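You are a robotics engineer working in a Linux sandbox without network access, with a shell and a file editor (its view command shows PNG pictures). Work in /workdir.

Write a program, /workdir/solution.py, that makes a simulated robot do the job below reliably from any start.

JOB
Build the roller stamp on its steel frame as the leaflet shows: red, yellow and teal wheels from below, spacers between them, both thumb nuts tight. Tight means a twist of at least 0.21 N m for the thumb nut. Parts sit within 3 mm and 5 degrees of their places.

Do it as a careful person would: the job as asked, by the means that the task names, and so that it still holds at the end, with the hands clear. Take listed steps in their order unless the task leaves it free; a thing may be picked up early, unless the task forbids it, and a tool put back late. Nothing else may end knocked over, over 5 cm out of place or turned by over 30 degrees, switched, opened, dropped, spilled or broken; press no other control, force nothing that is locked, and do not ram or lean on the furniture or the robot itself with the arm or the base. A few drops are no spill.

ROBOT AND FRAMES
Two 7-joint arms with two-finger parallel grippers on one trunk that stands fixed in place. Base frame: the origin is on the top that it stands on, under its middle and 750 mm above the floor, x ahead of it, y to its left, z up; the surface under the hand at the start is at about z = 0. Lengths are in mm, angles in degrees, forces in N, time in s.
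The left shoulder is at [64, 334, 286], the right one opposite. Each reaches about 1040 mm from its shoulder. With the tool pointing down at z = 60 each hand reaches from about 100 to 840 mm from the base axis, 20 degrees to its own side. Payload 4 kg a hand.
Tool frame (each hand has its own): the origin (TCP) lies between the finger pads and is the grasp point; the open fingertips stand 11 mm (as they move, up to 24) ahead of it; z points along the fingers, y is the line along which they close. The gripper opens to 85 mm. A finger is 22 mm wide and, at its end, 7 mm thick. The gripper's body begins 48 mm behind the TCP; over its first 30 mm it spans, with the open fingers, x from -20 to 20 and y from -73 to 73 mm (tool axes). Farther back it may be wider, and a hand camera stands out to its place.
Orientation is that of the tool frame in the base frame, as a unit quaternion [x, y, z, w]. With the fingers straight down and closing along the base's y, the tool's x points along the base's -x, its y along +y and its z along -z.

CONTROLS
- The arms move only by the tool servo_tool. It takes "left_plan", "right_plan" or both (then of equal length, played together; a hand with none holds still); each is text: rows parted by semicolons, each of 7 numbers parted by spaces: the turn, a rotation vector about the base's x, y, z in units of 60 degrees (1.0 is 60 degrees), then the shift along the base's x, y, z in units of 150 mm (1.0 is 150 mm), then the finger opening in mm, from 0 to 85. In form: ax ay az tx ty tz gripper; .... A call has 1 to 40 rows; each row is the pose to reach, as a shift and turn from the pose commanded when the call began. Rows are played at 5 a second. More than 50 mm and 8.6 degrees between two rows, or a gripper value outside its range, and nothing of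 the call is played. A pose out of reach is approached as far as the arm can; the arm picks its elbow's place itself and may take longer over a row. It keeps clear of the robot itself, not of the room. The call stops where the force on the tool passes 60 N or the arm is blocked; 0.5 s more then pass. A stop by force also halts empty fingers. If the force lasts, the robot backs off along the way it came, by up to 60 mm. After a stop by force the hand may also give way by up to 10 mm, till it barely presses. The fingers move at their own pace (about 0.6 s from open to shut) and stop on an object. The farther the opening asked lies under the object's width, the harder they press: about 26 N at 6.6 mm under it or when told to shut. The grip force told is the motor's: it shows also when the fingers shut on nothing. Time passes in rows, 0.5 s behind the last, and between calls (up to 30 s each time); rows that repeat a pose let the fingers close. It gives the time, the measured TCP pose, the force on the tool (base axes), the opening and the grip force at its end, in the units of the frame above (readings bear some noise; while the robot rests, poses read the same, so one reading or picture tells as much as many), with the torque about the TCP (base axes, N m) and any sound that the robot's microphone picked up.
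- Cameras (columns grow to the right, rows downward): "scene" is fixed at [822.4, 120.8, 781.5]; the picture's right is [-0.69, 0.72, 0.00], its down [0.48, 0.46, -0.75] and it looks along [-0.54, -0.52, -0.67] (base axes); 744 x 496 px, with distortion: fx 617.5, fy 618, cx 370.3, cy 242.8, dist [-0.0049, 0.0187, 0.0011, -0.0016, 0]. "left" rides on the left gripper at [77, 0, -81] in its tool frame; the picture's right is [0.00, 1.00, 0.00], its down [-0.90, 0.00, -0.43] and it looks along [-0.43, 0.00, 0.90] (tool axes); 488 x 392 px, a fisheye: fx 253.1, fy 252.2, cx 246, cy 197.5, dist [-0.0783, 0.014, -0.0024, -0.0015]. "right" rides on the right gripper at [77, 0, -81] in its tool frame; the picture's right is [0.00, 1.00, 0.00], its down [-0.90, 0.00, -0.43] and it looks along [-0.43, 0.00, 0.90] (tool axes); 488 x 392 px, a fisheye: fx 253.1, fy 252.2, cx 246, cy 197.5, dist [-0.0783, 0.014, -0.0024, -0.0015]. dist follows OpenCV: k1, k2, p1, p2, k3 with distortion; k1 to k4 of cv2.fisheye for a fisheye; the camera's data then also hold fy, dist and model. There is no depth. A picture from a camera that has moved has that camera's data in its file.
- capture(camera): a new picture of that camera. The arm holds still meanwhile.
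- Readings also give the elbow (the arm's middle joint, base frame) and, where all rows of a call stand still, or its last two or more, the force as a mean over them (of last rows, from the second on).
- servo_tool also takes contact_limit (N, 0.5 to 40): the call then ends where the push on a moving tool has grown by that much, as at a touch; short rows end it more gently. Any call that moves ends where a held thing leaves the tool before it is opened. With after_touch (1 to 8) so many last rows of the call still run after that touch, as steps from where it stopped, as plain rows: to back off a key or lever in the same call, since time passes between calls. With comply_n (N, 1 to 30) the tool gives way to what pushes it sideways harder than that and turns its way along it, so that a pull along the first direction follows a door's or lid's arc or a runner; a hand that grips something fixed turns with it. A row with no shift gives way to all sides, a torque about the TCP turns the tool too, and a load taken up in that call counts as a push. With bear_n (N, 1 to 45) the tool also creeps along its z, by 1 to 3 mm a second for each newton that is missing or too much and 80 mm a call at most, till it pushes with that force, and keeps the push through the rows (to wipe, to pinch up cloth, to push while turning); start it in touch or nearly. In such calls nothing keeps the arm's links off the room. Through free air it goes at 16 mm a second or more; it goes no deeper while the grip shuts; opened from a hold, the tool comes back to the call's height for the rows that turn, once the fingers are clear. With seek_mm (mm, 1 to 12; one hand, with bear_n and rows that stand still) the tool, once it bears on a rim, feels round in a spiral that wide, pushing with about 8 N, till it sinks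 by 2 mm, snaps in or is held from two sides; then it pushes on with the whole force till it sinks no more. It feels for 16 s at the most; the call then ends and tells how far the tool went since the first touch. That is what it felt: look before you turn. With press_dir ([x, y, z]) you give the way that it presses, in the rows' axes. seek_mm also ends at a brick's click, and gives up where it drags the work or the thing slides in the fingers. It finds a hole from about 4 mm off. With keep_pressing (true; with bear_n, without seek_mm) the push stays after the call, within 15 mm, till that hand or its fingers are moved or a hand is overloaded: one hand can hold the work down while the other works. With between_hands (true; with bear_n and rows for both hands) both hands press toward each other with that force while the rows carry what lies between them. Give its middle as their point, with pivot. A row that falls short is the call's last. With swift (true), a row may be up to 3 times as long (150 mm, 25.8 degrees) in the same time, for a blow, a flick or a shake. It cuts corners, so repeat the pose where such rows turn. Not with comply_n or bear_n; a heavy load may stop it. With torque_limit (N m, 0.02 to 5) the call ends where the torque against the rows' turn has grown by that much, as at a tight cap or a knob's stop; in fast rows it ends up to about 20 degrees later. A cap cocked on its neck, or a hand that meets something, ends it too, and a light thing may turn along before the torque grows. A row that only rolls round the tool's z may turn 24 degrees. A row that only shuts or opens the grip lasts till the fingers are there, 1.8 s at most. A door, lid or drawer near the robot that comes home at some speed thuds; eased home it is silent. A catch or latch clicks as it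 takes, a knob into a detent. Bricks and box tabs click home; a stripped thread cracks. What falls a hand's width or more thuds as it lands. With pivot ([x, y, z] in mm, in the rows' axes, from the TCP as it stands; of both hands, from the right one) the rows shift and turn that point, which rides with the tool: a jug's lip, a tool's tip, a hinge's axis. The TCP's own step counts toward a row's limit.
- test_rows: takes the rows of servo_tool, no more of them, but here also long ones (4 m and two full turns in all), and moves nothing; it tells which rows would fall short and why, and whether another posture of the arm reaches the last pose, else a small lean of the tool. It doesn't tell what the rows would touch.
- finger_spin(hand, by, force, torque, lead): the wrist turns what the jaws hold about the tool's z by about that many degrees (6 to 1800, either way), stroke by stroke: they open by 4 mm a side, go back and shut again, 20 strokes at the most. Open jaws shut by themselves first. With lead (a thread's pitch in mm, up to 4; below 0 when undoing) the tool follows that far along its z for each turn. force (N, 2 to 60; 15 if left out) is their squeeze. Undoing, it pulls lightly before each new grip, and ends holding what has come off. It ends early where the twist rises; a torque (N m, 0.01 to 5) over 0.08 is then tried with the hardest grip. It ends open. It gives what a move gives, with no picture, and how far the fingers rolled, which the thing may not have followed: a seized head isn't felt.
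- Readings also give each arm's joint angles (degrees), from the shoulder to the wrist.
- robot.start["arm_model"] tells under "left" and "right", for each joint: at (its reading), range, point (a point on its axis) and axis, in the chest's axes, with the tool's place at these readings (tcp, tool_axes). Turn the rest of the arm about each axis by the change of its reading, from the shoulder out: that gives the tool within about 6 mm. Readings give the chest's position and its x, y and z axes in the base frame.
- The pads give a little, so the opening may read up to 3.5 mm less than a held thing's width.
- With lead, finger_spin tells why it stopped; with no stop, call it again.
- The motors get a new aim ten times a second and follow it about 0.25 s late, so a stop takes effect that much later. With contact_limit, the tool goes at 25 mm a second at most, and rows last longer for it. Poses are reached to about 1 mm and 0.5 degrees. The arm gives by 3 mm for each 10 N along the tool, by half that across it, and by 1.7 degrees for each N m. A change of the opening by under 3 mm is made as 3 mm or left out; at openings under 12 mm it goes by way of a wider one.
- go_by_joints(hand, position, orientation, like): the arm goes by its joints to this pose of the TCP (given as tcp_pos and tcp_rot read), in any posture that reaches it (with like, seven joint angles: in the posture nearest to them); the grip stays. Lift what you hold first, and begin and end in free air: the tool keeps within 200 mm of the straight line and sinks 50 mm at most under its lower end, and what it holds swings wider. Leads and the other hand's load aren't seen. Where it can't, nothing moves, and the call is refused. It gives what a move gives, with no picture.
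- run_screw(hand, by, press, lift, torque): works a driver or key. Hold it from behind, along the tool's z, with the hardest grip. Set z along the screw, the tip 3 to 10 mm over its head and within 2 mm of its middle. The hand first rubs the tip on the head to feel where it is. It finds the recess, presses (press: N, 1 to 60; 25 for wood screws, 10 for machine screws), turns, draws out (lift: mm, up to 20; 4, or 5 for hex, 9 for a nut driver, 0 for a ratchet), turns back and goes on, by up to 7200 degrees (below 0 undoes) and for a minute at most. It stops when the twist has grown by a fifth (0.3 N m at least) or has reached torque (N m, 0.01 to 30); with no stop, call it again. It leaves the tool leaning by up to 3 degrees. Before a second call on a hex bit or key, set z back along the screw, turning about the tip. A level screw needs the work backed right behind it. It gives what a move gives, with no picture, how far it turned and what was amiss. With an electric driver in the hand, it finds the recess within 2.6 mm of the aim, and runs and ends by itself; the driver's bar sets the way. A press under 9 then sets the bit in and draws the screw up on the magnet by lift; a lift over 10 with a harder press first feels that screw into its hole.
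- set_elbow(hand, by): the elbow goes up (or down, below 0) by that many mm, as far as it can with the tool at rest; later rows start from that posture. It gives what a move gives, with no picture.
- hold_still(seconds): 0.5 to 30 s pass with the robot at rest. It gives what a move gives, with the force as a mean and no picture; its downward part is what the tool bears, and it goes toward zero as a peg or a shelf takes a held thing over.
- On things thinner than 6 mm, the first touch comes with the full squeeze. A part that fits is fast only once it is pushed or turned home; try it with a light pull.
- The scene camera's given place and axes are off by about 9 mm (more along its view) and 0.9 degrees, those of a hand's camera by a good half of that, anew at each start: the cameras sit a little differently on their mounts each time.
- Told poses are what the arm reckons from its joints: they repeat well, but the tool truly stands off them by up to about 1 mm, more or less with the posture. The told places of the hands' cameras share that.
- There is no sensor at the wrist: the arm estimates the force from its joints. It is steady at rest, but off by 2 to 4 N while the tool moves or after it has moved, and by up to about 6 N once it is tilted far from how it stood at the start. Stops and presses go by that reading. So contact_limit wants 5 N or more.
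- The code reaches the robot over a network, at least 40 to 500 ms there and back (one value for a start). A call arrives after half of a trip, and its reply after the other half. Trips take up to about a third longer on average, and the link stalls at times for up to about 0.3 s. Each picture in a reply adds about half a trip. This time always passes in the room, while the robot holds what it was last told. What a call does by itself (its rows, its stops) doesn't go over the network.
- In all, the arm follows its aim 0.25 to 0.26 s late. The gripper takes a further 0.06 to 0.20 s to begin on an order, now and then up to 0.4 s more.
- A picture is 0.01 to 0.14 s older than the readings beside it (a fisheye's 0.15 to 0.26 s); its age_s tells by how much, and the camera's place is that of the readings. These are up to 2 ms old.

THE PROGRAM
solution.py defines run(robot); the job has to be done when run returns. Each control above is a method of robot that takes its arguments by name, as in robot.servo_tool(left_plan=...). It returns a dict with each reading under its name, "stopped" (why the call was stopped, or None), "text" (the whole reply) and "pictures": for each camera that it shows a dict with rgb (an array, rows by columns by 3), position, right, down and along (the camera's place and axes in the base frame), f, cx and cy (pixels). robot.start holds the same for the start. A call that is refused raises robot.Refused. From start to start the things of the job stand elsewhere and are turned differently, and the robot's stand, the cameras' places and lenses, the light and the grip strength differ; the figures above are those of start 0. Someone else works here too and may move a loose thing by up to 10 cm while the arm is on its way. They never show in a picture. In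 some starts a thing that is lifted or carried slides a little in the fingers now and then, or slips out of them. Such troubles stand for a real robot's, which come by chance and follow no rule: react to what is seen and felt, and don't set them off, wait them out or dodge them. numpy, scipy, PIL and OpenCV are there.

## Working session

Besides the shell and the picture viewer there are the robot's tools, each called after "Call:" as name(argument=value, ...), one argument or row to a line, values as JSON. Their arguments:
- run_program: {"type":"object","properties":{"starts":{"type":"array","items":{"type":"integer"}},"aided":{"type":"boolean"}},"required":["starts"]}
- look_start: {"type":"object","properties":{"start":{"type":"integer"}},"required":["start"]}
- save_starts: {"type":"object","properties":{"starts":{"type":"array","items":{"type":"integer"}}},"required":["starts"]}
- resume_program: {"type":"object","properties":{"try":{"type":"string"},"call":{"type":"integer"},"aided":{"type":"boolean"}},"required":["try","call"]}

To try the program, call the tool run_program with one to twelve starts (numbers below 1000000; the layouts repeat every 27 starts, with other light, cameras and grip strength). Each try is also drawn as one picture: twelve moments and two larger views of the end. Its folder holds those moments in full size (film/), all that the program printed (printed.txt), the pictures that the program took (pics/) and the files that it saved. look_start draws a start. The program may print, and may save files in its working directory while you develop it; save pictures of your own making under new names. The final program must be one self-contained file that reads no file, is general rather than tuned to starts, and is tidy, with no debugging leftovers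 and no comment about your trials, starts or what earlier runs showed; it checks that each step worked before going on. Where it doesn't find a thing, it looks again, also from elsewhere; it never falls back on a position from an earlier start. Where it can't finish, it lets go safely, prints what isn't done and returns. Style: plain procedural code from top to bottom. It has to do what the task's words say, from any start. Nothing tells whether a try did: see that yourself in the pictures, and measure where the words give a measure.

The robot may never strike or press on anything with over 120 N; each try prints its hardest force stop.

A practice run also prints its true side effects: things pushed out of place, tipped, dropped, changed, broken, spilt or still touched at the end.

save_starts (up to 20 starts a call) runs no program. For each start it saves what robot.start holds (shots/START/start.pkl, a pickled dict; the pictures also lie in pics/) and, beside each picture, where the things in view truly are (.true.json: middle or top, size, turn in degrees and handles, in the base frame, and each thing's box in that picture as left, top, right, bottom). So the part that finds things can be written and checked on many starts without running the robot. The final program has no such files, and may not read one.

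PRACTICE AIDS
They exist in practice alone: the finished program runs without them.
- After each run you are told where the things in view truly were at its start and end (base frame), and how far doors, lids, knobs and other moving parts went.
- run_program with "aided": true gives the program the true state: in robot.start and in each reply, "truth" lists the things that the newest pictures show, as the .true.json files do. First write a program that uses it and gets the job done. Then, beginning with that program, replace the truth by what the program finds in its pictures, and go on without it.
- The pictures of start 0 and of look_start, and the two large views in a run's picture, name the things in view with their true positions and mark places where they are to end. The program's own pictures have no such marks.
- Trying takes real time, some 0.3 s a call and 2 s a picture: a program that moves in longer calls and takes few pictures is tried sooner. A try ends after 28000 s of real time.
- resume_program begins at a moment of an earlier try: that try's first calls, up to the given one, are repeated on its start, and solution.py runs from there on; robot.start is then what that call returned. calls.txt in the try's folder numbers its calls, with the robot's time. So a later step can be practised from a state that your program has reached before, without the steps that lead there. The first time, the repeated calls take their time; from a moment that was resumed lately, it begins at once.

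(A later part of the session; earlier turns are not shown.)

```bash
cd /workdir && wc -l parts/*.py && cat dev/mk && cat parts/1_geo.py parts/2_shapes.py
```

```text
  172 parts/1_geo.py
  174 parts/2_shapes.py
  182 parts/3_fit.py
  328 parts/4_find.py
  285 parts/5_move.py
  194 parts/6_plan.py
  362 parts/7_job.py
 1697 total
#!/bin/bash
cd /workdir; cat parts/*.py > solution.py
[ "$1" = final ] || cat dev/tail.py >> solution.py
[ "$1" = fast ] && echo "tighten_nuts = lambda: True" >> solution.py
python3 -m pyflakes solution.py 2>/dev/null | grep -v redefinition; python3 -c "import ast;ast.parse(open('/workdir/solution.py').read())"; cat parts/*.py | awk 'length>120{print "long line", NR, length}'
"""Builds the roller stamp: red, yellow and teal wheels with spacers between them on the axle, the ink
roller, the handle, the cheek plate and two thumb nuts. Lengths are in mm and angles in degrees."""
from collections import Counter
from contextlib import suppress
from functools import lru_cache
from itertools import takewhile

import cv2
import numpy as np
from scipy.ndimage import binary_fill_holes
from scipy.spatial.transform import Rotation

UP = np.array([0.0, 0.0, 1.0])


# ---------------------------------------------------------------- poses, as 4 x 4 matrices

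def pose_of(place=(0, 0, 0), turn=(0, 0, 0)):
    pose = np.eye(4)
    pose[:3, :3] = cv2.Rodrigues(np.radians(np.array(turn, float)))[0]
    pose[:3, 3] = place
    return pose


def level(x, y, z, yaw=0.0):
    return pose_of((x, y, z), (0, 0, yaw))


def shifted(pose, by):
    moved = pose.copy()
    moved[:3, 3] += by
    return moved


def raised(pose, height):
    return shifted(pose, height * UP)


def turned(pose, turn):
    """The pose turned where it stands, by a rotation vector in the base's axes."""
    moved = pose_of(turn=turn) @ pose
    moved[:3, 3] = pose[:3, 3]
    return moved


def inverse(pose):
    return np.linalg.inv(pose)


def carried(pose, points):
    return np.asarray(points, float) @ pose[:3, :3].T + pose[:3, 3]


def turn_between(first, second):
    return Rotation.from_matrix(second[:3, :3] @ first[:3, :3].T).as_rotvec(degrees=True)


def offset_of(first, second):
    """How far two poses are apart, and by how much they are turned against each other."""
    return np.linalg.norm(second[:3, 3] - first[:3, 3]), np.linalg.norm(turn_between(first, second))


def turn_onto(first, second):
    """The smallest turn that brings one direction onto another."""
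    axis = np.cross(first, second)
    return unit(axis) * np.degrees(np.arctan2(np.linalg.norm(axis), np.dot(first, second)))


def yaw_of(pose):
    return np.degrees(np.arctan2(pose[1, 0], pose[0, 0]))


def tilt_of(pose):
    return np.degrees(np.arccos(min(1, abs(pose[2, 2]))))


def heading(angle):
    return np.array([np.cos(np.radians(angle)), np.sin(np.radians(angle)), 0])


def wrapped(angle):
    return (angle + 180) % 360 - 180


def unit(vectors):
    return vectors / (np.linalg.norm(vectors, axis=-1, keepdims=True) + 1e-12)


def apart(first, second):
    return np.linalg.norm(first[:2, 3] - second[:2, 3])


def grid(*axes):
    return np.stack(np.meshgrid(*axes, indexing='ij'), -1).reshape(-1, len(axes)).astype(float)


def circle(radius, z=0.0, count=16):
    return np.array([radius * heading(angle) + z * UP for angle in np.arange(count) * 360 / count])


# ---------------------------------------------------------------- solids

def box(middle, half):
    return {'round': False, 'pose': pose_of(middle), 'half': np.array(half, float)}


def rod(middle, radius, half, turn=(0, 0, 0)):
    return {'round': True, 'pose': pose_of(middle, turn), 'half': np.array([radius, radius, half], float)}


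def placed(solids, pose):
    return [dict(solid, pose=pose @ solid['pose']) for solid in solids]


def local_to(solid, points):
    return (points - solid['pose'][:3, 3]) @ solid['pose'][:3, :3]


def distances(points, solids):
    """The distance of each point from the solids; below 0 where it is inside one."""
    least = np.full(len(points), 60.0)
    for solid in solids:
        local = np.abs(local_to(solid, points))
        if solid['round']:
            local[:, :2] = np.hypot(local[:, :1], local[:, 1:2]) * [1, 0] - [0, 1e3]
        out = local - solid['half']
        least = np.minimum(least, np.linalg.norm(np.maximum(out, 0), axis=1) + np.minimum(out.max(1), 0))
    return least


def clearance(points, solids):
    """The least of these distances."""
    least, low, high = 60.0, points.min(0, initial=1e4), points.max(0, initial=-1e4)
    for solid in solids:
        middle, reach = solid['pose'][:3, 3], np.abs(solid['pose'][:3, :3]) @ solid['half']
        if max((low - middle - reach).max(), (middle - reach - high).max()) < max(least, 0):
            least = min(least, distances(points, [solid]).min())
    return least


def hidden(points, eye, solids, shrink=0.15):
    """Which points have one of the solids between them and the eye."""
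    if len(points) == 0 or not solids:
        return np.zeros(len(points), bool)
    poses, half = np.array([s['pose'] for s in solids]), np.array([s['half'] for s in solids]) - shrink
    sights, middles = unit(points - eye), poses[:, :3, 3] - eye
    near = np.max(middles @ sights.T, 1) ** 2 > np.sum(middles ** 2 - half ** 2, 1)
    poses, half, rounds = poses[near], half[near, None], np.array([s['round'] for s in solids])[near, None]
    start = (points - poses[:, None, :3, 3]) @ poses[:, :3, :3]
    way = (eye - points) @ poses[:, :3, :3] + 1e-9
    first, second = (-half - start) / way, (half - start) / way
    enter, leave = np.minimum(first, second), np.maximum(first, second)
    (x, y), (dx, dy) = start.transpose(2, 0, 1)[:2], way.transpose(2, 0, 1)[:2]
    a, b = dx * dx + dy * dy, x * dx + y * dy
    root = np.sqrt(np.maximum(b * b - a * (x * x + y * y - half[..., 0] ** 2), 0))
    enters = np.maximum(np.where(rounds, (-b - root) / a, np.maximum(enter[..., 0], enter[..., 1])), enter[..., 2])
    leaves = np.minimum(np.where(rounds, (-b + root) / a, np.minimum(leave[..., 0], leave[..., 1])), leave[..., 2])
    return np.any(np.maximum(enters, 0) < np.minimum(leaves, 1), 0)


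def skin_of(solid, step=7.0):
    """Points on the surface of a solid."""
    spans = [np.linspace(-half, half, int(2 * half / step) + 2) for half in solid['half']]
    if solid['round']:
        radius = solid['half'][0]
        points = np.concatenate([circle(radius, z, int(6.3 * radius / step) + 4) for z in spans[2]])
    else:
        points = grid(*spans)
        points = points[np.any(np.abs(points) > solid['half'] - 1e-6, 1)]
    return carried(solid['pose'], points)


# ---------------------------------------------------------------- the parts of the kit

AXLE, PIN, DOWEL, STUD = -54.0, -13.5, 26.0, 58.0     # places of the posts along the frame
POST_TOPS = {AXLE: 78.0, PIN: 66.0, DOWEL: 27.5, STUD: 78.0}
BOARD_TOP, RAIL_TOP = 8.0, 17.0
ON_ITS_SIDE, UPSIDE_DOWN = (90, 0, 0), (180, 0, 0)
SPINS = [level(0, 0, 0, yaw) for yaw in range(0, 360, 15)]
GREYS, WOOD = (-80, 280), (15, 45, 0.18, 0.6)

# The leaflet's steps: the part, its middle along and above the frame, and the top of the post that it meets first.
STEPS = [('red wheel', AXLE, 11, 78), ('spacer', AXLE, 21.5, 78), ('yellow wheel', AXLE, 32, 78),
         ('spacer', AXLE, 42.5, 78), ('teal wheel', AXLE, 53, 78), ('ink roller', PIN, 31.5, 66),
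         ('handle', (DOWEL + STUD) / 2, 32.25, 78), ('cheek plate', 0, 62.5, 78),
         ('thumb nut', STUD, 80, 78), ('thumb nut', AXLE, 80, 78)]
NUT_HOME = 72.3     # the middle of a nut that is screwed down
PITCH = 1.25        # of the nuts' thread
KIT = ['red wheel', 'yellow wheel', 'teal wheel', 'blue wheel', 'ink roller', 'cheek plate', 'frame', 'handle',
       'thumb nut', 'thumb nut', 'spacer', 'spacer']


def circle_edge(x, z, radius, facing, rim=False):
    """Rows of point, tangent and the normals of the two faces that meet there."""
    out = circle(1, count=int(max(20, 2.6 * radius)))
    face = np.tile(facing * UP, (len(out), 1))
    return np.stack([out * radius + (x, 0, z), np.cross(UP, out), face, out if rim else face], 1)


def box_edges(solid):
    edges, half, axes = [], solid['half'], np.eye(3)
    for k in np.flatnonzero(half >= 5):
        i, j = (k + 1) % 3, (k + 2) % 3
        for a, b, s in grid((-1, 1), (-1, 1), np.linspace(2 - half[k], half[k] - 2, int(min(half[k] / 1.5, 45)))):
            point = solid['pose'][:3, 3] + s * axes[k] + a * half[i] * axes[i] + b * half[j] * axes[j]
            edges.append([point, axes[k], a * axes[i], b * axes[j]])
    return np.array(edges)


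def outline(half=None, circles=()):
    """A face's outline from above: complex points and the squares of their tangents."""
    points, tangents = [], []
    for x, radius in circles:
        out = np.exp(2j * np.pi * np.linspace(0, 1, int(8 * max(radius, 8)), endpoint=False))
        points.append(x + radius * out)
        tangents.append(-out ** 2)
    for along, across, way in ((*half, 1), (*half[::-1], 1j)) if half else ():
        points.append(way * (grid(np.arange(-along, along, 0.8), (-across, across)) @ [1, 1j]))
        tangents.append(np.full(len(points[-1]), way ** 2))
    return np.concatenate(points), np.concatenate(tangents)


def rest(middle, face=None, lines=None, turns=(0,), turn=(0, 0, 0)):
    """A way to lie: heights of the origin and of a face with a clear outline, and the yaws with the same outline."""
    return {'pose': pose_of((0, 0, middle), turn), 'face': face, 'outline': lines, 'turns': turns}


def form(solids, circles=(), spots=np.zeros((0, 3)), colour=(0, 0, 0, 0), rests=(), twins=(np.eye(4),)):
    """Solids and edges of a part, spots with their range of hue and saturation, and the turns that keep its look."""
    return {'solids': solids, 'spots': spots, 'colours': np.tile(colour, (len(spots), 1)), 'rests': rests,
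            'edges': np.concatenate([box_edges(s) for s in solids if not s['round']] + list(circles)),
            'skin': np.concatenate([skin_of(solid) for solid in solids]), 'twins': twins, 'round': len(twins) > 2,
            'shade': (0, 99), 'core': np.concatenate([skin_of(dict(s, half=s['half'] - 2.4)) for s in solids if s['half'][0] > 4])}


def ring_form(radius, half, marks, coloured, colour, hub=0.0):
    """A round part with circles marked on its faces, the last of which is a hub if it stands out."""
    solids = [rod((0, 0, 0), radius, half - hub)] + [rod((0, 0, 0), marks[-1], half)] * bool(hub)
    circles = [circle_edge(0, s * half, r, s) for r in marks for s in (1, -1)]
    circles += [circle_edge(0, s * (half - hub), radius, s, True) for s in (1, -1)]
    spots = [circle(coloured, s * (half - hub)) for s in (1, -1)]
    rests = [rest(half, 2 * half, outline(circles=[(0, r) for r in (*marks, radius)]))]
    if half > radius:
        spots += [circle(radius, s * half / 2) for s in (1, -1)]
    rests.append(rest(radius, radius, outline((radius, half - hub)) if half > radius else None, turn=ON_ITS_SIDE))
    twins = SPINS + [pose_of(turn=UPSIDE_DOWN) @ spin for spin in SPINS]
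    return form(solids, circles, np.concatenate(spots), colour, rests, twins)


def nut_form():
    """A thumb nut: its head, and under it the collar in which the thread begins."""
    circles = [circle_edge(0, *edge) for edge in ((7, 14.7, 1, True), (-2, 14.7, -1, True), (-7, 8, -1, True),
                                                  (7, 3.9, 1), (-7, 3.9, -1))]
    rests = [rest(7, 14, outline(circles=[(0, 3.9), (0, 14.7)])), rest(14.7, turn=ON_ITS_SIDE),
             rest(7, 9, outline(circles=[(0, 14.7)]), turn=UPSIDE_DOWN)]
    return form([rod((0, 0, 2.5), 14.7, 4.5), rod((0, 0, -4.5), 8, 2.5)], circles,
                np.concatenate([circle(9.5, 7), circle(11.5, -2)]), (33, 70, 0.2, 1), rests, SPINS)


def frame_form():
    posts = [rod((x, 0, (top + 4) / 2), 3.85, (top - 6) / 2) for x, top in POST_TOPS.items()]
    circles = [circle_edge(x, z, r, 1) for x, top in POST_TOPS.items() for z, r in ((5, 3.9), (top, 2.9))]
    return form([box((0, 0, 2.5), (71.6, 23.5, 2.5))] + posts, circles, grid(np.linspace(-64, 64, 9), (-15, 15), (5,)),
                (*GREYS, 0, 0.22), [rest(0, 5, outline((71.6, 23.5)), (0, 180))])


def handle_form():
    grip = [rod((x, 0, 0), radius, half, (0, 90, 0))
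            for x, radius, half in ((39, 8.4, 7), (52, 10.6, 6), (78, 12.7, 20), (103, 10.5, 6))]
    circles = [circle_edge(x, s * 27.25, 4.75, s) for x in (-16, 16) for s in (1, -1)]
    spots = [grid((-26, 0, 26), (-8, 8), (-27.25, 27.25)), grid((-20, 0, 20), (-14, 14), (-14, 14))]
    spots += [circle(12.7, x, 8)[:, ::-1] for x in (64, 74, 84, 94)]
    return form([box((0, 0, 0), (32, 14, 27.25))] + grip, circles, np.concatenate(spots), (12, 48, 0.17, 0.8),
                [rest(27.25, 54.5, outline((32, 14), [(-16, 4.75), (16, 4.75)]), (0, 180)),
                 rest(14, 28, outline((32, 27.25)), (0, 180), ON_ITS_SIDE)], [np.eye(4), pose_of(turn=UPSIDE_DOWN)])


def plate_form():
    circles = [circle_edge(x, s * 3, 4.85, s) for x in (AXLE, PIN, STUD) for s in (1, -1)]
    return form([box((0, 0, 0), (72, 24, 3))], circles, grid((-66, -34, 4, 22, 40), (-12, 0, 12), (-3, 3)),
                (*GREYS, 0, 0.26), [rest(3, 6, outline((72, 24)), (0, 180))])


FORMS = {
    'frame': frame_form(),
    'red wheel': ring_form(26, 6, (4.2, 24.7), 8, (-18, 14, 0.25, 1)),
    'yellow wheel': ring_form(26, 6, (4.2, 24.7), 8, (37, 62, 0.3, 1)),
    'teal wheel': ring_form(26, 6, (4.2, 24.7), 8, (155, 200, 0.2, 1)),
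    'blue wheel': ring_form(26, 6, (4.2, 24.7), 8, (208, 240, 0.22, 1)),
    'spacer': ring_form(12, 4.5, (4.1,), 8, (*GREYS, 0, 0.24)),
    'ink roller': ring_form(13.85, 26.5, (4.2, 8.3), 11.3, (230, 280, 0.25, 1), 1.0),
    'handle': handle_form(),
    'cheek plate': plate_form(),
    'thumb nut': nut_form(),
    'board': form([box((0, 0, 0), (105, 135, 4))]),
    'rails': form([box((x, 0, -7.5), (5, 38, 4.5)) for x in (-45, 45)]),
}
FORMS['spacer']['shade'], FORMS['cheek plate']['shade'] = (1.12, 99), (0, 0.8)      # brightness against the table's


def assembly_form(steps):
    """The form of the frame with the parts of these steps on it."""
    whole = frame_form()
    for kind, along, height, _ in steps:
        part, place = FORMS[kind], np.array([along, 0, height])
        whole['solids'] += placed(part['solids'], pose_of(place))
        whole['edges'] = np.concatenate([whole['edges'], part['edges'] + np.outer((1, 0, 0, 0), place)])
        for key, shift in (('skin', place), ('spots', place), ('colours', 0)):
            whole[key] = np.concatenate([whole[key], part[key] + shift])
        if kind == 'cheek plate':
            whole['rests'][0]['face'] = height + 3
    return whole


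# ---------------------------------------------------------------- the robot and its table

SHOULDERS = {'left': np.array([60.0, 330.0, 286.0]), 'right': np.array([60.0, -330.0, 286.0])}
UPPER_ARM, FOREARM, WRIST = 420.8, 314.3, 309.4
COLUMNS = [rod((60, y, 170), 47, 170) for y in (330, -330)] + [rod((0, 0, 30), 56, 30), rod((0, 0, 400), 45, 400)]
RIGHT_ELBOW_ROOM = [rod((60, -335, 430), 56, 90)]       # where the left hand would meet the right upper arm
BENCH = np.array([[20.0, -860.0], [425.0, 90.0]])       # the part of the table that both hands can look over


def finger_reach(opening):
    """How far the fingertips stand ahead of the TCP."""
    return np.sqrt(57.15 ** 2 - (opening / 2 - 6.2) ** 2) - 33.15


def gripper_solids(opening):
    tip, side = finger_reach(opening), opening / 2
    solids = [box((0, 0, -70), (21, 34, 22))]
    for s in (-1, 1):
        solids += [box((0, s * (side + 4), tip - 19), (11, 4, 19)), box((0, s * (side + 9), tip - 24), (9, 5, 12)),
                   box((0, s * (side + 13), tip - 36), (14, 7, 10)),
                   box((0, s * (side + 16), tip - 48), (19.5, 15, 9)),
                   box((0, s * (side / 4 + 38), -66), (19.5, 21, 26))]
    return solids


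@lru_cache(None)
def hand_skin(opening):
    """Points all over the gripper, its camera and the wrist, in the tool's axes."""
    behind = [box((62, 0, -93), (36, 22, 22)), rod((0, 0, -125), 43, 35), rod((0, 0, -240), 48, 80)]
    return np.concatenate([skin_of(solid) for solid in gripper_solids(opening)] + [skin_of(s, 12) for s in behind])
```

```bash
cd /workdir && cat parts/3_fit.py parts/4_find.py
```

```text
# ---------------------------------------------------------------- the hand cameras

MOUNTS = {'left': np.eye(4), 'right': np.eye(4)}        # how each camera sits off its told place


def view_of(picture, hand, tool, opening):
    """A picture with its camera's data and a mask of where the hand leaves the sight free."""
    told = np.eye(4)
    told[:3, :3] = Rotation.from_matrix(np.transpose([picture[k] for k in ('right', 'down', 'along')])).as_matrix()
    told[:3, 3] = picture['position']
    view = {'hand': hand, 'told': told, 'image': cv2.GaussianBlur(np.asarray(picture['rgb'], np.float32), (0, 0), 0.6),
            'bend': [*picture['dist'][::-1], 1], 'focal': np.array([picture['f'], picture['fy']]),
            'centre': np.array([picture['cx'], picture['cy']])}
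    rows, columns = np.indices(view['image'].shape[:2])
    view['free'] = np.hypot(columns - picture['cx'], rows - picture['cy']) < 0.94 * picture['f']
    view['free'][:3] = view['free'][-3:] = view['free'][:, :3] = view['free'][:, -3:] = False
    return masked(view, placed(gripper_solids(opening), tool))


def masked(view, solids):
    """The view without what these solids cover."""
    cover = np.zeros(view['free'].shape, np.uint8)
    for solid in solids:
        cv2.fillConvexPoly(cover, cv2.convexHull(np.int32(np.rint(pixels_of(view, skin_of(solid, 10))))), 1)
    return dict(view, free=view['free'] & (cv2.dilate(cover, np.ones((7, 7))) == 0))


def camera_of(view):
    return view['told'] @ MOUNTS[view['hand']]


def pixels_of(view, points):
    local = carried(inverse(camera_of(view)), points)
    across = np.hypot(local[..., 0], local[..., 1]) + 1e-9
    angle = np.arctan2(across, local[..., 2])
    bent = angle * np.polyval(view['bend'], np.minimum(angle, 1.2) ** 2)
    return local[..., :2] * (bent / across)[..., None] * view['focal'] + view['centre']


def nearest(image, pixels):
    columns, rows = np.moveaxis(np.clip(pixels + 0.5, 0, np.array(image.shape[1::-1]) - 1).astype(int), -1, 0)
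    return image[rows, columns]


def in_sight(view, points, solids=()):
    """Which points are in the picture and not behind the fingers or the solids."""
    seen = nearest(view['free'], pixels_of(view, points))
    seen[seen] = ~hidden(points[seen], camera_of(view)[:3, 3], solids, -0.8)
    return seen


def sampled(image, pixels):
    rows = pixels.reshape(len(pixels), -1, 2).astype(np.float32)
    return cv2.remap(image, rows, None, cv2.INTER_LINEAR).reshape(*pixels.shape[:-1], -1)


# ---------------------------------------------------------------- fitting parts to the edges in pictures

THINGS = []     # all that is known to lie on the table: kind and pose of each
BOARDS = []     # the wooden boards under them
BUILT = []      # the steps whose parts are on the frame and count as a part of it


def form_of(thing):
    return FORMS[thing['kind']]


def solids_of(*things):
    return [solid for thing in things for solid in placed(form_of(thing)['solids'], thing['pose'])]


def skin_at(thing, pose=None):
    return carried(thing['pose'] if pose is None else pose, form_of(thing)['skin'])


def all_but(*skipped):
    return [thing for thing in THINGS if not any(thing is other for other in skipped)]


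def neighbours(item, skipped=()):
    """The other things that are near enough to hide or touch this one."""
    return [thing for thing in all_but(item, *skipped) if apart(thing['pose'], item['pose']) < 190]


def visible_edges(view, item, others):
    """Points and tangents of the edges and outlines of a part that this view shows."""
    eye = carried(inverse(item['pose']), camera_of(view)[:3, 3])
    edges, solids = form_of(item)['edges'], form_of(item)['solids']
    sight = unit(eye - edges[:, 0])
    found = [edges[np.maximum(np.sum(sight * edges[:, 2], 1), np.sum(sight * edges[:, 3], 1)) > 0.12, :2]]
    for solid in solids:
        (x, y, _), (radius, _, half) = local_to(solid, eye), solid['half']
        if solid['round'] and half > 6.5 and np.hypot(x, y) > 1.5 * radius:
            along = np.outer(np.linspace(1.5 - half, half - 1.5, int(half / 1.2)), UP)
            for angle in np.degrees(np.arctan2(y, x) + np.arccos(radius / np.hypot(x, y)) * np.array([-1, 1])):
                line = carried(solid['pose'], along + radius * heading(angle))
                found.append(np.stack([line, np.tile(solid['pose'][:3, 2], (len(line), 1))], 1))
    found = np.concatenate(found)
    found = found[in_sight(view, carried(item['pose'], found[:, 0]), others)]
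    found = found[~hidden(found[:, 0], eye, solids)]
    return carried(item['pose'], found[:, 0]), found[:, 1] @ item['pose'][:3, :3].T


def edge_offsets(view, points, tangents, reach):
    """Searches across each edge: its offset in pixels, a weight for its contrast, and pixels moved per mm."""
    pixels = pixels_of(view, points)
    slope = (pixels_of(view, points[:, None] + 0.1 * np.eye(3)) - pixels[:, None]) / 0.1
    along = unit(np.einsum('nk,nkj->nj', tangents, slope))
    across = along[:, ::-1] * [1, -1]
    steps = np.arange(-np.ceil(reach) - 1.5, np.ceil(reach) + 1.6, 0.5)
    line = pixels[:, None] + steps[:, None] * across[:, None]
    profile = sum(sampled(view['image'], line + s * along[:, None]) for s in (-1, 0, 1)) / 3
    rise = np.linalg.norm(profile[:, 4:] - profile[:, :-4], axis=2)
    middle, before, after = rise[:, 1:-1], rise[:, :-2], rise[:, 2:]
    peaks = np.sqrt(middle) * (middle >= before) * (middle >= after) * np.exp(-0.5 * (steps[3:-3] / reach) ** 2)
    best, rows = peaks.argmax(1), np.arange(len(points))
    a, b, c = before[rows, best], middle[rows, best], after[rows, best]
    offset = steps[3:-3][best] + 0.25 * np.clip((c - a) / np.maximum(2 * b - a - c, 1e-6), -1, 1)
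    light = np.linalg.norm(profile[rows, best + 3], axis=1)
    contrast = (peaks[rows, best] > 0) * np.maximum(b - 2.5, 0) / (light + 40)
    return offset, contrast ** 2 / (contrast ** 2 + 0.06 ** 2), np.einsum('nj,nkj->nk', across, slope)


def fit(items, views, give, reaches=(5, 3, 2, 1.3), axes=np.eye(3), skipped=(), mounts_too=False):
    """Moves each item onto its edges in the views, and if asked the cameras' mounts too.

    give says how far an item may be off, along and about the axes. Sets 'match' (0 to 1) and 'shown'."""
    hands = list(MOUNTS)
    spread = np.concatenate([np.tile(give, len(items)), np.tile(mounts_too * np.array([5, 5, 5, 0.8, 0.8, 0.8]), 2)])
    prior, moved = 1 / np.maximum(spread, 1e-4) ** 2, np.zeros(len(spread))
    for item in items:
        item['match'], item['shown'] = 0.0, 0
    for reach in reaches:
        terms = []
        for k, item in enumerate(items):
            others = solids_of(*neighbours(item, skipped))
            for view in views:
                points, tangents = visible_edges(view, item, others)
                if len(points) == 0:
                    continue
                offset, weight, slope = edge_offsets(view, points, tangents, reach)
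                row, camera = np.zeros((len(points), len(spread))), camera_of(view)
                for slot, origin, ways in ((k, item['pose'][:3, 3], axes),
                                           (len(items) + hands.index(view['hand']), camera[:3, 3], -camera[:3, :3])):
                    row[:, 6 * slot:6 * slot + 6] = np.hstack([slope @ ways,
                                                               np.radians(np.cross(points - origin, slope)) @ ways])
                terms.append((row, offset, weight, np.full(len(row), k)))
        if not terms:
            return
        rows, offsets, weights, owners = map(np.concatenate, zip(*terms))
        step = np.zeros(len(spread))
        for scale in np.array([1, 0.6, 0.35, 0.25, 0.25]) * max(reach, 1.8):
            trust = weights / (1 + ((offsets - rows @ step) / scale) ** 2) ** 2
            step = np.linalg.solve(rows.T @ (rows * trust[:, None]) + np.diag(prior),
                                   rows.T @ (trust * offsets) - prior * moved)
        moved += step
        agree, steps = weights * np.exp(-0.5 * ((offsets - rows @ step) / 0.7) ** 2), step.reshape(-1, 2, 3)
        for k, item in enumerate(items):
            item['pose'] = turned(shifted(item['pose'], axes @ steps[k, 0]), axes @ steps[k, 1])
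            item['shown'] = int(np.sum(owners == k))
            item['match'] = np.sum(agree[owners == k]) / (item['shown'] + 5)
        for hand, (shift, turn) in zip(hands, steps[-2:]) if mounts_too else ():
            MOUNTS[hand] = MOUNTS[hand] @ pose_of(shift, turn)


def has_colour(colours, ranges):
    hue, saturation, _ = cv2.cvtColor(colours[None].astype(np.float32), cv2.COLOR_RGB2HSV)[0].T
    low, high, least, most = np.transpose(ranges)
    return ((hue - low) % 360 <= high - low) & (saturation >= least) & (saturation <= most)


def likeness(item, views, skipped=()):
    """The share of a part's spots in sight that have its colour; those lost in glare count in part."""
    spots, others, right = carried(item['pose'], form_of(item)['spots']), solids_of(*neighbours(item, skipped)), []
    for view in views:
        seen = in_sight(view, spots, others) & ~hidden(spots, camera_of(view)[:3, 3], solids_of(item))
        if seen.any():
            colours = sampled(view['image'], pixels_of(view, spots[seen]))
            right.extend(np.maximum(has_colour(colours, form_of(item)['colours'][seen]), 0.6 * (colours.max(1) > 230)))
    return np.mean(right) if right else 0.0


# ---------------------------------------------------------------- finding parts

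FLAT = (9, 9, 0, 0, 0, 9)           # how far a part may be off when it rests flat,
LOOSE = (9, 9, 5, 8, 8, 9)          # when it may lean on something,
UPRIGHT = (0, 0, 5, 0, 0, 0)        # when it is somewhere along its post,
CAUGHT = (9, 9, 5, 0, 8, 9)         # and when it may hang on one post by its end
SURE = 0.4                          # the quality from which a part counts as seen


def edge_field(views, height, scale, area):
    """The edges' directions on a level plane, as squared complex tangents averaged over the views."""
    xs, ys = (np.arange(low, high, 4 * scale) + 1.5 * scale for low, high in area.T)
    points, total = grid(xs, ys, (height,)), np.zeros((3, 4 * len(xs), 4 * len(ys)), np.float32)
    for view in views:
        eye = camera_of(view)[:3, 3]
        seen = in_sight(view, points) & (unit(eye - points)[:, 2] > 0.5)
        if not seen.any():
            continue
        coarse = np.float32(np.column_stack([pixels_of(view, points), seen])).reshape(len(xs), len(ys), 3)
        fine = cv2.resize(coarse, None, fx=4, fy=4)
        soft = cv2.GaussianBlur(view['image'], (0, 0), 0.3 * scale * view['focal'][0] / (eye[2] - height))
        image, seen, ones = sampled(soft, fine[..., :2]), fine[..., 2] > 0.99, np.ones((1, 3))
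        dx, dy = (cv2.Sobel(image, -1, k, 1 - k, ksize=1, scale=0.5) for k in (0, 1))
        xx, xy, yy, light = (cv2.transform(a * b, ones) for a, b in ((dx, dx), (dx, dy), (dy, dy), (image, image)))
        weight = seen / (xx + yy + (0.035 * (np.sqrt(light) + 40)) ** 2)
        total += [weight * (yy - xx), weight * -2 * xy, seen]
    return total[:2] / (total[2] + 0.3)


def outline_peaks(way, views, floor, area, count):
    """Poses on this floor where the outline of a resting part stands out."""
    points, tangents = way['outline']
    radius = np.abs(points).max()
    scale = max(1.4, radius / 34)
    field, size = edge_field(views, floor + way['face'], scale, area), int(radius / scale) + 2
    yaws = [0] if np.abs(np.mean(points ** 4)) < 1 else np.arange(0, 180, np.degrees(1.6 * scale / radius))
    best, best_yaw = np.zeros(field.shape[1:], np.float32), np.zeros(field.shape[1:])
    for yaw in yaws:
        spin, kernel = np.exp(1j * np.radians(yaw)), np.zeros((2 * size + 1, 2 * size + 1), complex)
        cells = points * spin / scale
        np.add.at(kernel, (np.rint(cells.real).astype(int) + size, np.rint(cells.imag).astype(int) + size),
                  tangents * spin ** 2 / len(points))
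        score = sum(cv2.filter2D(plane, -1, part, borderType=cv2.BORDER_CONSTANT)
                    for plane, part in zip(field, (kernel.real, kernel.imag)))
        best_yaw[score > best], best = yaw, np.maximum(best, score)
    peaks = np.argwhere((best > 0.12) & (best == cv2.dilate(best, np.ones((7, 7)))))
    peaks = sorted(peaks, key=lambda cell: -best[tuple(cell)])[:count]
    return [level(*(area[0] + scale * cell), floor, best_yaw[tuple(cell)] + turn) @ way['pose']
            for cell in peaks for turn in way['turns']]


def covers(board, points, margin=0.0):
    """Which points lie over a board at this pose."""
    return np.all(np.abs(carried(inverse(board), points)[:, :2]) < FORMS['board']['solids'][0]['half'][:2] + margin, 1)


def calibrate(items, views, reaches):
    fit(items, views, FLAT, reaches, mounts_too=True)


def find_boards(views):
    """Finds the two boards as the board-sized patches with the most wood, and sets the cameras' mounts by them."""
    xs, ys = (np.arange(low - 40, high + 40, 4.0) for low, high in BENCH.T)
    points, around = grid(xs, ys, (BOARD_TOP,)), 4 * grid(np.arange(-44, 45), np.arange(-44, 45), (0,))
    wood, count = np.zeros((2, len(xs), len(ys)))
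    for view in views:
        seen = in_sight(view, points).reshape(wood.shape)
        colours = sampled(view['image'], pixels_of(view, points).reshape(*wood.shape, 2)).reshape(-1, 3)
        wood += seen * (has_colour(colours, WOOD).reshape(wood.shape) - 0.4)
        count += seen
    wood = np.where(binary_fill_holes(wood > 0), 0.6, wood / (count + 0.1))
    mounts, boards = dict(MOUNTS), []
    for _ in range(2):
        options, trials = [], []
        for yaw in range(0, 180, 2):
            kernel = covers(level(0, 0, 0, yaw), around).reshape(89, 89)
            score = cv2.filter2D(wood, -1, kernel / kernel.sum(), borderType=cv2.BORDER_CONSTANT)
            options.append((score.max(), yaw, score.argmax()))
        crosswise = [option for option in options if 50 < abs(option[1] - max(options)[1]) < 130]
        for _, yaw, cell in (max(options), max(crosswise)):
            trials.append({'kind': 'board', 'pose': level(*points[cell, :2], BOARD_TOP / 2, yaw)})
            calibrate(trials[-1:], views, (14, 12, 9, 7, 5, 3, 2))
            MOUNTS.update(mounts)
        boards.append(max(trials, key=lambda board: board['match']))
        wood[covers(boards[-1]['pose'], points).reshape(wood.shape)] = -1
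    calibrate(boards, views, (14, 12, 9, 7, 5, 5, 3, 3, 2, 2))
    BOARDS[:] = [board for board in boards if board['match'] > 0.3]


def floors_at(kind, pose=None):
    """The heights on which a part may rest, anywhere or at this pose."""
    near, inside = (pose is None or any(covers(board['pose'], pose[None, :3, 3], margin)[0] for board in BOARDS)
                    for margin in (25, -12))
    on_board = [BOARD_TOP, RAIL_TOP] if kind == 'cheek plate' else [BOARD_TOP]
    return [0.0] * (pose is None or not inside) + on_board * bool(near)


def solids_near(item, skipped=()):
    return solids_of(*[thing for thing in neighbours(item, skipped)
                       if (item['kind'], thing['kind']) != ('cheek plate', 'rails')])


def overlaps(item, skipped=()):
    """Whether a part reaches into another thing, so that it can't be where it seems to be."""
    bulky = [solid for solid in solids_near(item, skipped) if solid['half'][0] > 4]
    return clearance(carried(item['pose'], form_of(item)['core']), bulky) < -0.5


def laid_flat(item, skipped=()):
    """The part resting flat on a floor near its pose, or None if it can't."""
    pose = item['pose']
    for way in form_of(item)['rests']:
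        up = pose[:3, :3] @ way['pose'][2, :3]
        turn = turn_onto(up * np.sign(up[2]), UP)
        rise = min((floor + way['pose'][2, 3] - pose[2, 3] for floor in floors_at(item['kind'], pose)), key=abs)
        lying = dict(item, flat=True, pose=raised(turned(pose, turn), rise))
        if np.linalg.norm(turn) < 20 and abs(rise) < 9 and not overlaps(lying, (item, *skipped)):
            return lying
    return None


def propped(item, skipped=()):
    """Whether there is something that the part could lean on: a board's edge or another thing."""
    skin = skin_at(item)
    return clearance(skin, solids_near(item, skipped)) < 4 \
        or any(0 < covers(board['pose'], skin, 1).mean() < 1 for board in BOARDS)


def rate(item, views, skipped=()):
    evidence = np.interp(item['shown'], (0, 40, 300), (0, 1, 1.2))
    item['quality'] = item['match'] * evidence * min(1, 0.2 + likeness(item, views, skipped))
    return item


def fitted(item, views, give, reaches, skipped=(), axes=np.eye(3)):
    """A copy of the item that is fitted to the views and rated."""
    trial, skipped = dict(item), (item, *skipped)
    fit([trial], views, give, reaches, axes, skipped)
    return rate(trial, views, skipped)


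def best_of(items):
    return max(items, key=lambda item: item['quality'], default=None)


def known(kind):
    return [thing for thing in THINGS if thing['kind'] == kind]


def seat_of(step):
    return known('frame')[0]['pose'] @ pose_of((step[1], 0, step[2]))


def step_due(kind):
    """The next step to be done, if it takes a part of this kind and the frame is known."""
    return next((step for step in STEPS[len(BUILT):][:1] if step[0] == kind and known('frame')), None)


def on_post(step, views, skipped=()):
    """The most likely place of a step's part along its post."""
    poses = [raised(seat_of(step), rise) for rise in np.arange(0, step[3] - step[2] + 12, 4)]
    trials = [fitted({'kind': step[0], 'flat': True, 'pose': pose}, views, UPRIGHT, (3,), skipped) for pose in poses]
    trials = [fitted(trial, views, UPRIGHT, (2.5, 2), skipped) for trial in (trials[0], best_of(trials))]
    give, reaches = (CAUGHT, (3, 2, 1.3)) if step[0] == 'cheek plate' else (FLAT, (2, 1.3))
    best = best_of([fitted(trial, views, give, reaches, skipped, seat_of(step)[:3, :3]) for trial in trials])
    if step[0] == 'thumb nut' and step[2] > NUT_HOME:       # upside down, a nut slides past the thread
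        sunk = dict(best, pose=raised(seat_of(step), NUT_HOME - step[2]) @ pose_of(turn=UPSIDE_DOWN))
        return best_of([fitted(sunk, views, FLAT, (2, 1.3), skipped)] + [best] * int(best['pose'][2, 3] > step[2] - 4))
    return best


def refined(item, views, skipped=()):
    """A fitted copy of a resting part: flat, unless it has something to lean on and the views show that it does."""
    skipped, step = (item, *skipped), step_due(item['kind'])
    if step and apart(item['pose'], seat_of(step)) < 5:
        threaded = on_post(step, views, skipped)
        if threaded['quality'] >= SURE:
            return threaded
    if item['kind'] == 'frame' and BUILT:
        return fitted(dict(item, flat=True), views, FLAT, (5, 4, 3, 2, 1.3), skipped)
    leaning = fitted(dict(item, flat=False), views, LOOSE if len(views) > 1 else FLAT, (5, 4, 3, 2, 1.3), skipped)
    lying = laid_flat(leaning, skipped)
    if lying is None:
        return dict(leaning, quality=0) if overlaps(leaning, skipped) else leaning
    lying = fitted(lying, views, FLAT, (4, 2.5, 1.3), skipped)
    leans = offset_of(lying['pose'], leaning['pose'])[1] > 2.5 and propped(leaning, skipped)
    return leaning if leans and leaning['quality'] > 1.08 * lying['quality'] else lying


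def search(kind, views, area=BENCH, skipped=()):
    """The most likely part of this kind in the views that isn't one of the things known, or None."""
    items, taken = [], solids_of(*[thing for thing in all_but(*skipped) if thing['kind'] != 'rails'])
    for way in FORMS[kind]['rests']:
        for floor in floors_at(kind) if way['outline'] else ():
            for pose in outline_peaks(way, views, floor, area, 12):
                item = {'kind': kind, 'pose': pose}
                if floor in floors_at(kind, pose) and clearance(pose[:3, 3] + np.outer((0, 4), UP), taken) > 0 \
                        and likeness(item, views, skipped) > 0.35:
                    items.append(fitted(item, views, FLAT, (2.5,), skipped))
    items = [refined(item, views, skipped) for item in sorted(items, key=lambda item: -item['quality'])[:4]]
    if step_due(kind):
        items.append(on_post(step_due(kind), views, skipped))
    return best_of(items)


def clue_map(view, shape, blur):
    """For each pixel, whether it has a part's colour and shade, and its edge's direction as a squared tangent."""
    image, bright = view['image'], view['image'].max(2)
    shade = bright / np.median(bright[view['free']])
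    colour = has_colour(image.reshape(-1, 3), shape['colours'][0]).reshape(shade.shape)
    colour = np.maximum(colour & (shade > shape['shade'][0]) & (shade < shape['shade'][1]), 0.4 * (bright > 230))
    dx, dy = (cv2.Sobel(image, -1, k, 1 - k, ksize=1, scale=0.5) for k in (1, 0))
    weight = view['free'] / (np.sum(dx * dx + dy * dy, 2) + (0.035 * (np.linalg.norm(image, axis=2) + 40)) ** 2)
    clues = np.dstack([colour * view['free'], weight * np.sum(dy * dy - dx * dx, 2), weight * -2 * np.sum(dx * dy, 2)])
    return cv2.GaussianBlur(clues.astype(np.float32), (0, 0), blur)


def rough_scores(places, turns, edges, body, views, maps):
    """How well some edges of a part and points of its body suit the views, for many poses at once."""
    turns = turns.as_matrix().transpose(0, 2, 1)
    points, tangents, *normals = (edges[:, k] @ turns for k in range(4))
    points, body, scores = points + places[:, None], body @ turns + places[:, None], 0
    for view, clues in zip(views, maps):
        sight, pixels = unit(camera_of(view)[:3, 3] - points), pixels_of(view, points)
        shown = np.maximum(*(np.sum(sight * normal, 2) for normal in normals)) > 0.12
        along = (unit(pixels_of(view, points + tangents) - pixels) @ [1, 1j]) ** 2
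        agree = np.real(nearest(clues, pixels)[..., 1:] @ [1, -1j] * along)
        colour = nearest(clues, pixels_of(view, body))[..., 0].mean(1)
        scores += np.sqrt(np.maximum(0.1 + np.sum(agree * shown, 1) / (shown.sum(1) + 3), 0) * (0.05 + colour))
    return scores


def likely_places(shape, views, area, taken):
    """Free places that have a part's colour from all sides."""
    places = grid(*(np.arange(low, high, 5.0) for low, high in area.T), np.arange(4, 100, 5))
    votes = counts = 0
    for view in views:
        pixels = pixels_of(view, places)
        votes += nearest(clue_map(view, shape, 2), pixels)[:, 0]
        counts += nearest(view['free'], pixels)
    share = votes / (counts + 0.5)
    places = places[share > 0.65 * share.max(initial=0)]
    return places[distances(places, taken) > 0]


def search_tumbled(kind, views, area, skipped=()):
    """The most likely part of this kind in any pose, as after a fall: random poses are bred toward the views."""
    shape, random, taken = FORMS[kind], np.random.default_rng(0), solids_of(*all_but(*skipped))
    edges, body = random.permutation(shape['edges'])[:60], random.permutation(shape['core'])[:40]
    places = likely_places(shape, views, area, taken)
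    if len(places) == 0:
        return None
    places, turns = random.choice(places, 1200), Rotation.from_quat(random.normal(size=(1200, 4)))
    size = np.abs(shape['skin']).max()
    for step in np.geomspace(0.5 * size, 1.2, 16):
        maps, count = [clue_map(view, shape, np.clip(step / 2, 1, 4)) for view in views], len(places)
        parents, wild = np.tile(np.arange(count), 12), random.normal(size=(2, 12 * count, 3)) * step / 2
        wild[:, :count] = 0
        places, turns = places[parents] + wild[0], Rotation.from_rotvec(2 * wild[1] / size) * turns[parents]
        scores = rough_scores(places, turns, edges, body, views, maps) * (distances(places, taken) > -1)
        best = scores.reshape(12, count).argmax(0) * count + np.arange(count)
        best = best[np.argsort(-scores[best])[:int(0.75 * count)]]
        places, turns = places[best], turns[best]
    items = [{'kind': kind, 'pose': pose_of(*pose)} for pose in zip(places, turns.as_rotvec(degrees=True))]
    return best_of([refined(item, views, skipped) for item in items])


def twin_near(item, like):
    """Of the poses in which the item looks the same, the one that is turned least against a given pose."""
    pose = min((item['pose'] @ twin for twin in form_of(item)['twins']), key=lambda twin: offset_of(twin, like)[1])
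    return pose @ level(0, 0, 0, form_of(item)['round'] * (turn_between(pose, like) @ pose[:3, 2]))


def area_around(thing):
    return np.clip(thing['pose'][:2, 3] + [[-170], [170]], BENCH[0] - 30, BENCH[1] + 50)


def follow(thing, views, skipped=()):
    """Looks for a known thing at its place and around it, and tells whether it is there."""
    seen, other = refined(thing, views, skipped), search(thing['kind'], views, area_around(thing), (thing, *skipped))
    if other is not None and other['quality'] > 1.1 * seen['quality']:
        seen = other
    if seen['quality'] < SURE:
        return False
    thing.update(seen, pose=twin_near(seen, thing['pose']))
    return True


def notice_moves(part, views, skipped=()):
    """Looks whether another thing has been moved near a part, and notes its new place if so."""
    for thing in neighbours(part, skipped):
        if thing['kind'] in KIT and fitted(thing, views, FLAT, (3, 2), skipped)['quality'] < SURE:
            found = search(thing['kind'], views, area_around(part), (thing, *skipped))
            if found and found['quality'] > 1.5 * SURE and 6 < apart(found['pose'], thing['pose']) < 120:
                thing.update(found)
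                return True
    return False


def forget(thing):
    THINGS[:] = all_but(thing)


def missing():
    return list((Counter(KIT) - Counter([step[0] for step in BUILT] + [t['kind'] for t in THINGS])).elements())


def well_shown(thing, views):
    """Whether one of the views has most of the thing in sight, from above."""
    skin = skin_at(thing)
    return any(in_sight(view, skin).mean() > 0.85 and unit(camera_of(view)[:3, 3] - skin.mean(0))[2] > 0.7
               for view in views)


def take_stock(views):
    """Checks the known things that the views show well, and looks for those that are missing."""
    for thing in list(THINGS):
        if thing['kind'] in KIT and well_shown(thing, views) and not follow(thing, views):
            forget(thing)
    for kind in missing():
        item = search(kind, views)
        if item is not None and item['quality'] >= SURE:
            THINGS.append(item)
    for plate in known('cheek plate'):
        if not known('rails') and plate['flat'] and abs(plate['pose'][2, 3] - RAIL_TOP - 3) < 1:
            THINGS.append({'kind': 'rails', 'pose': plate['pose']})
```

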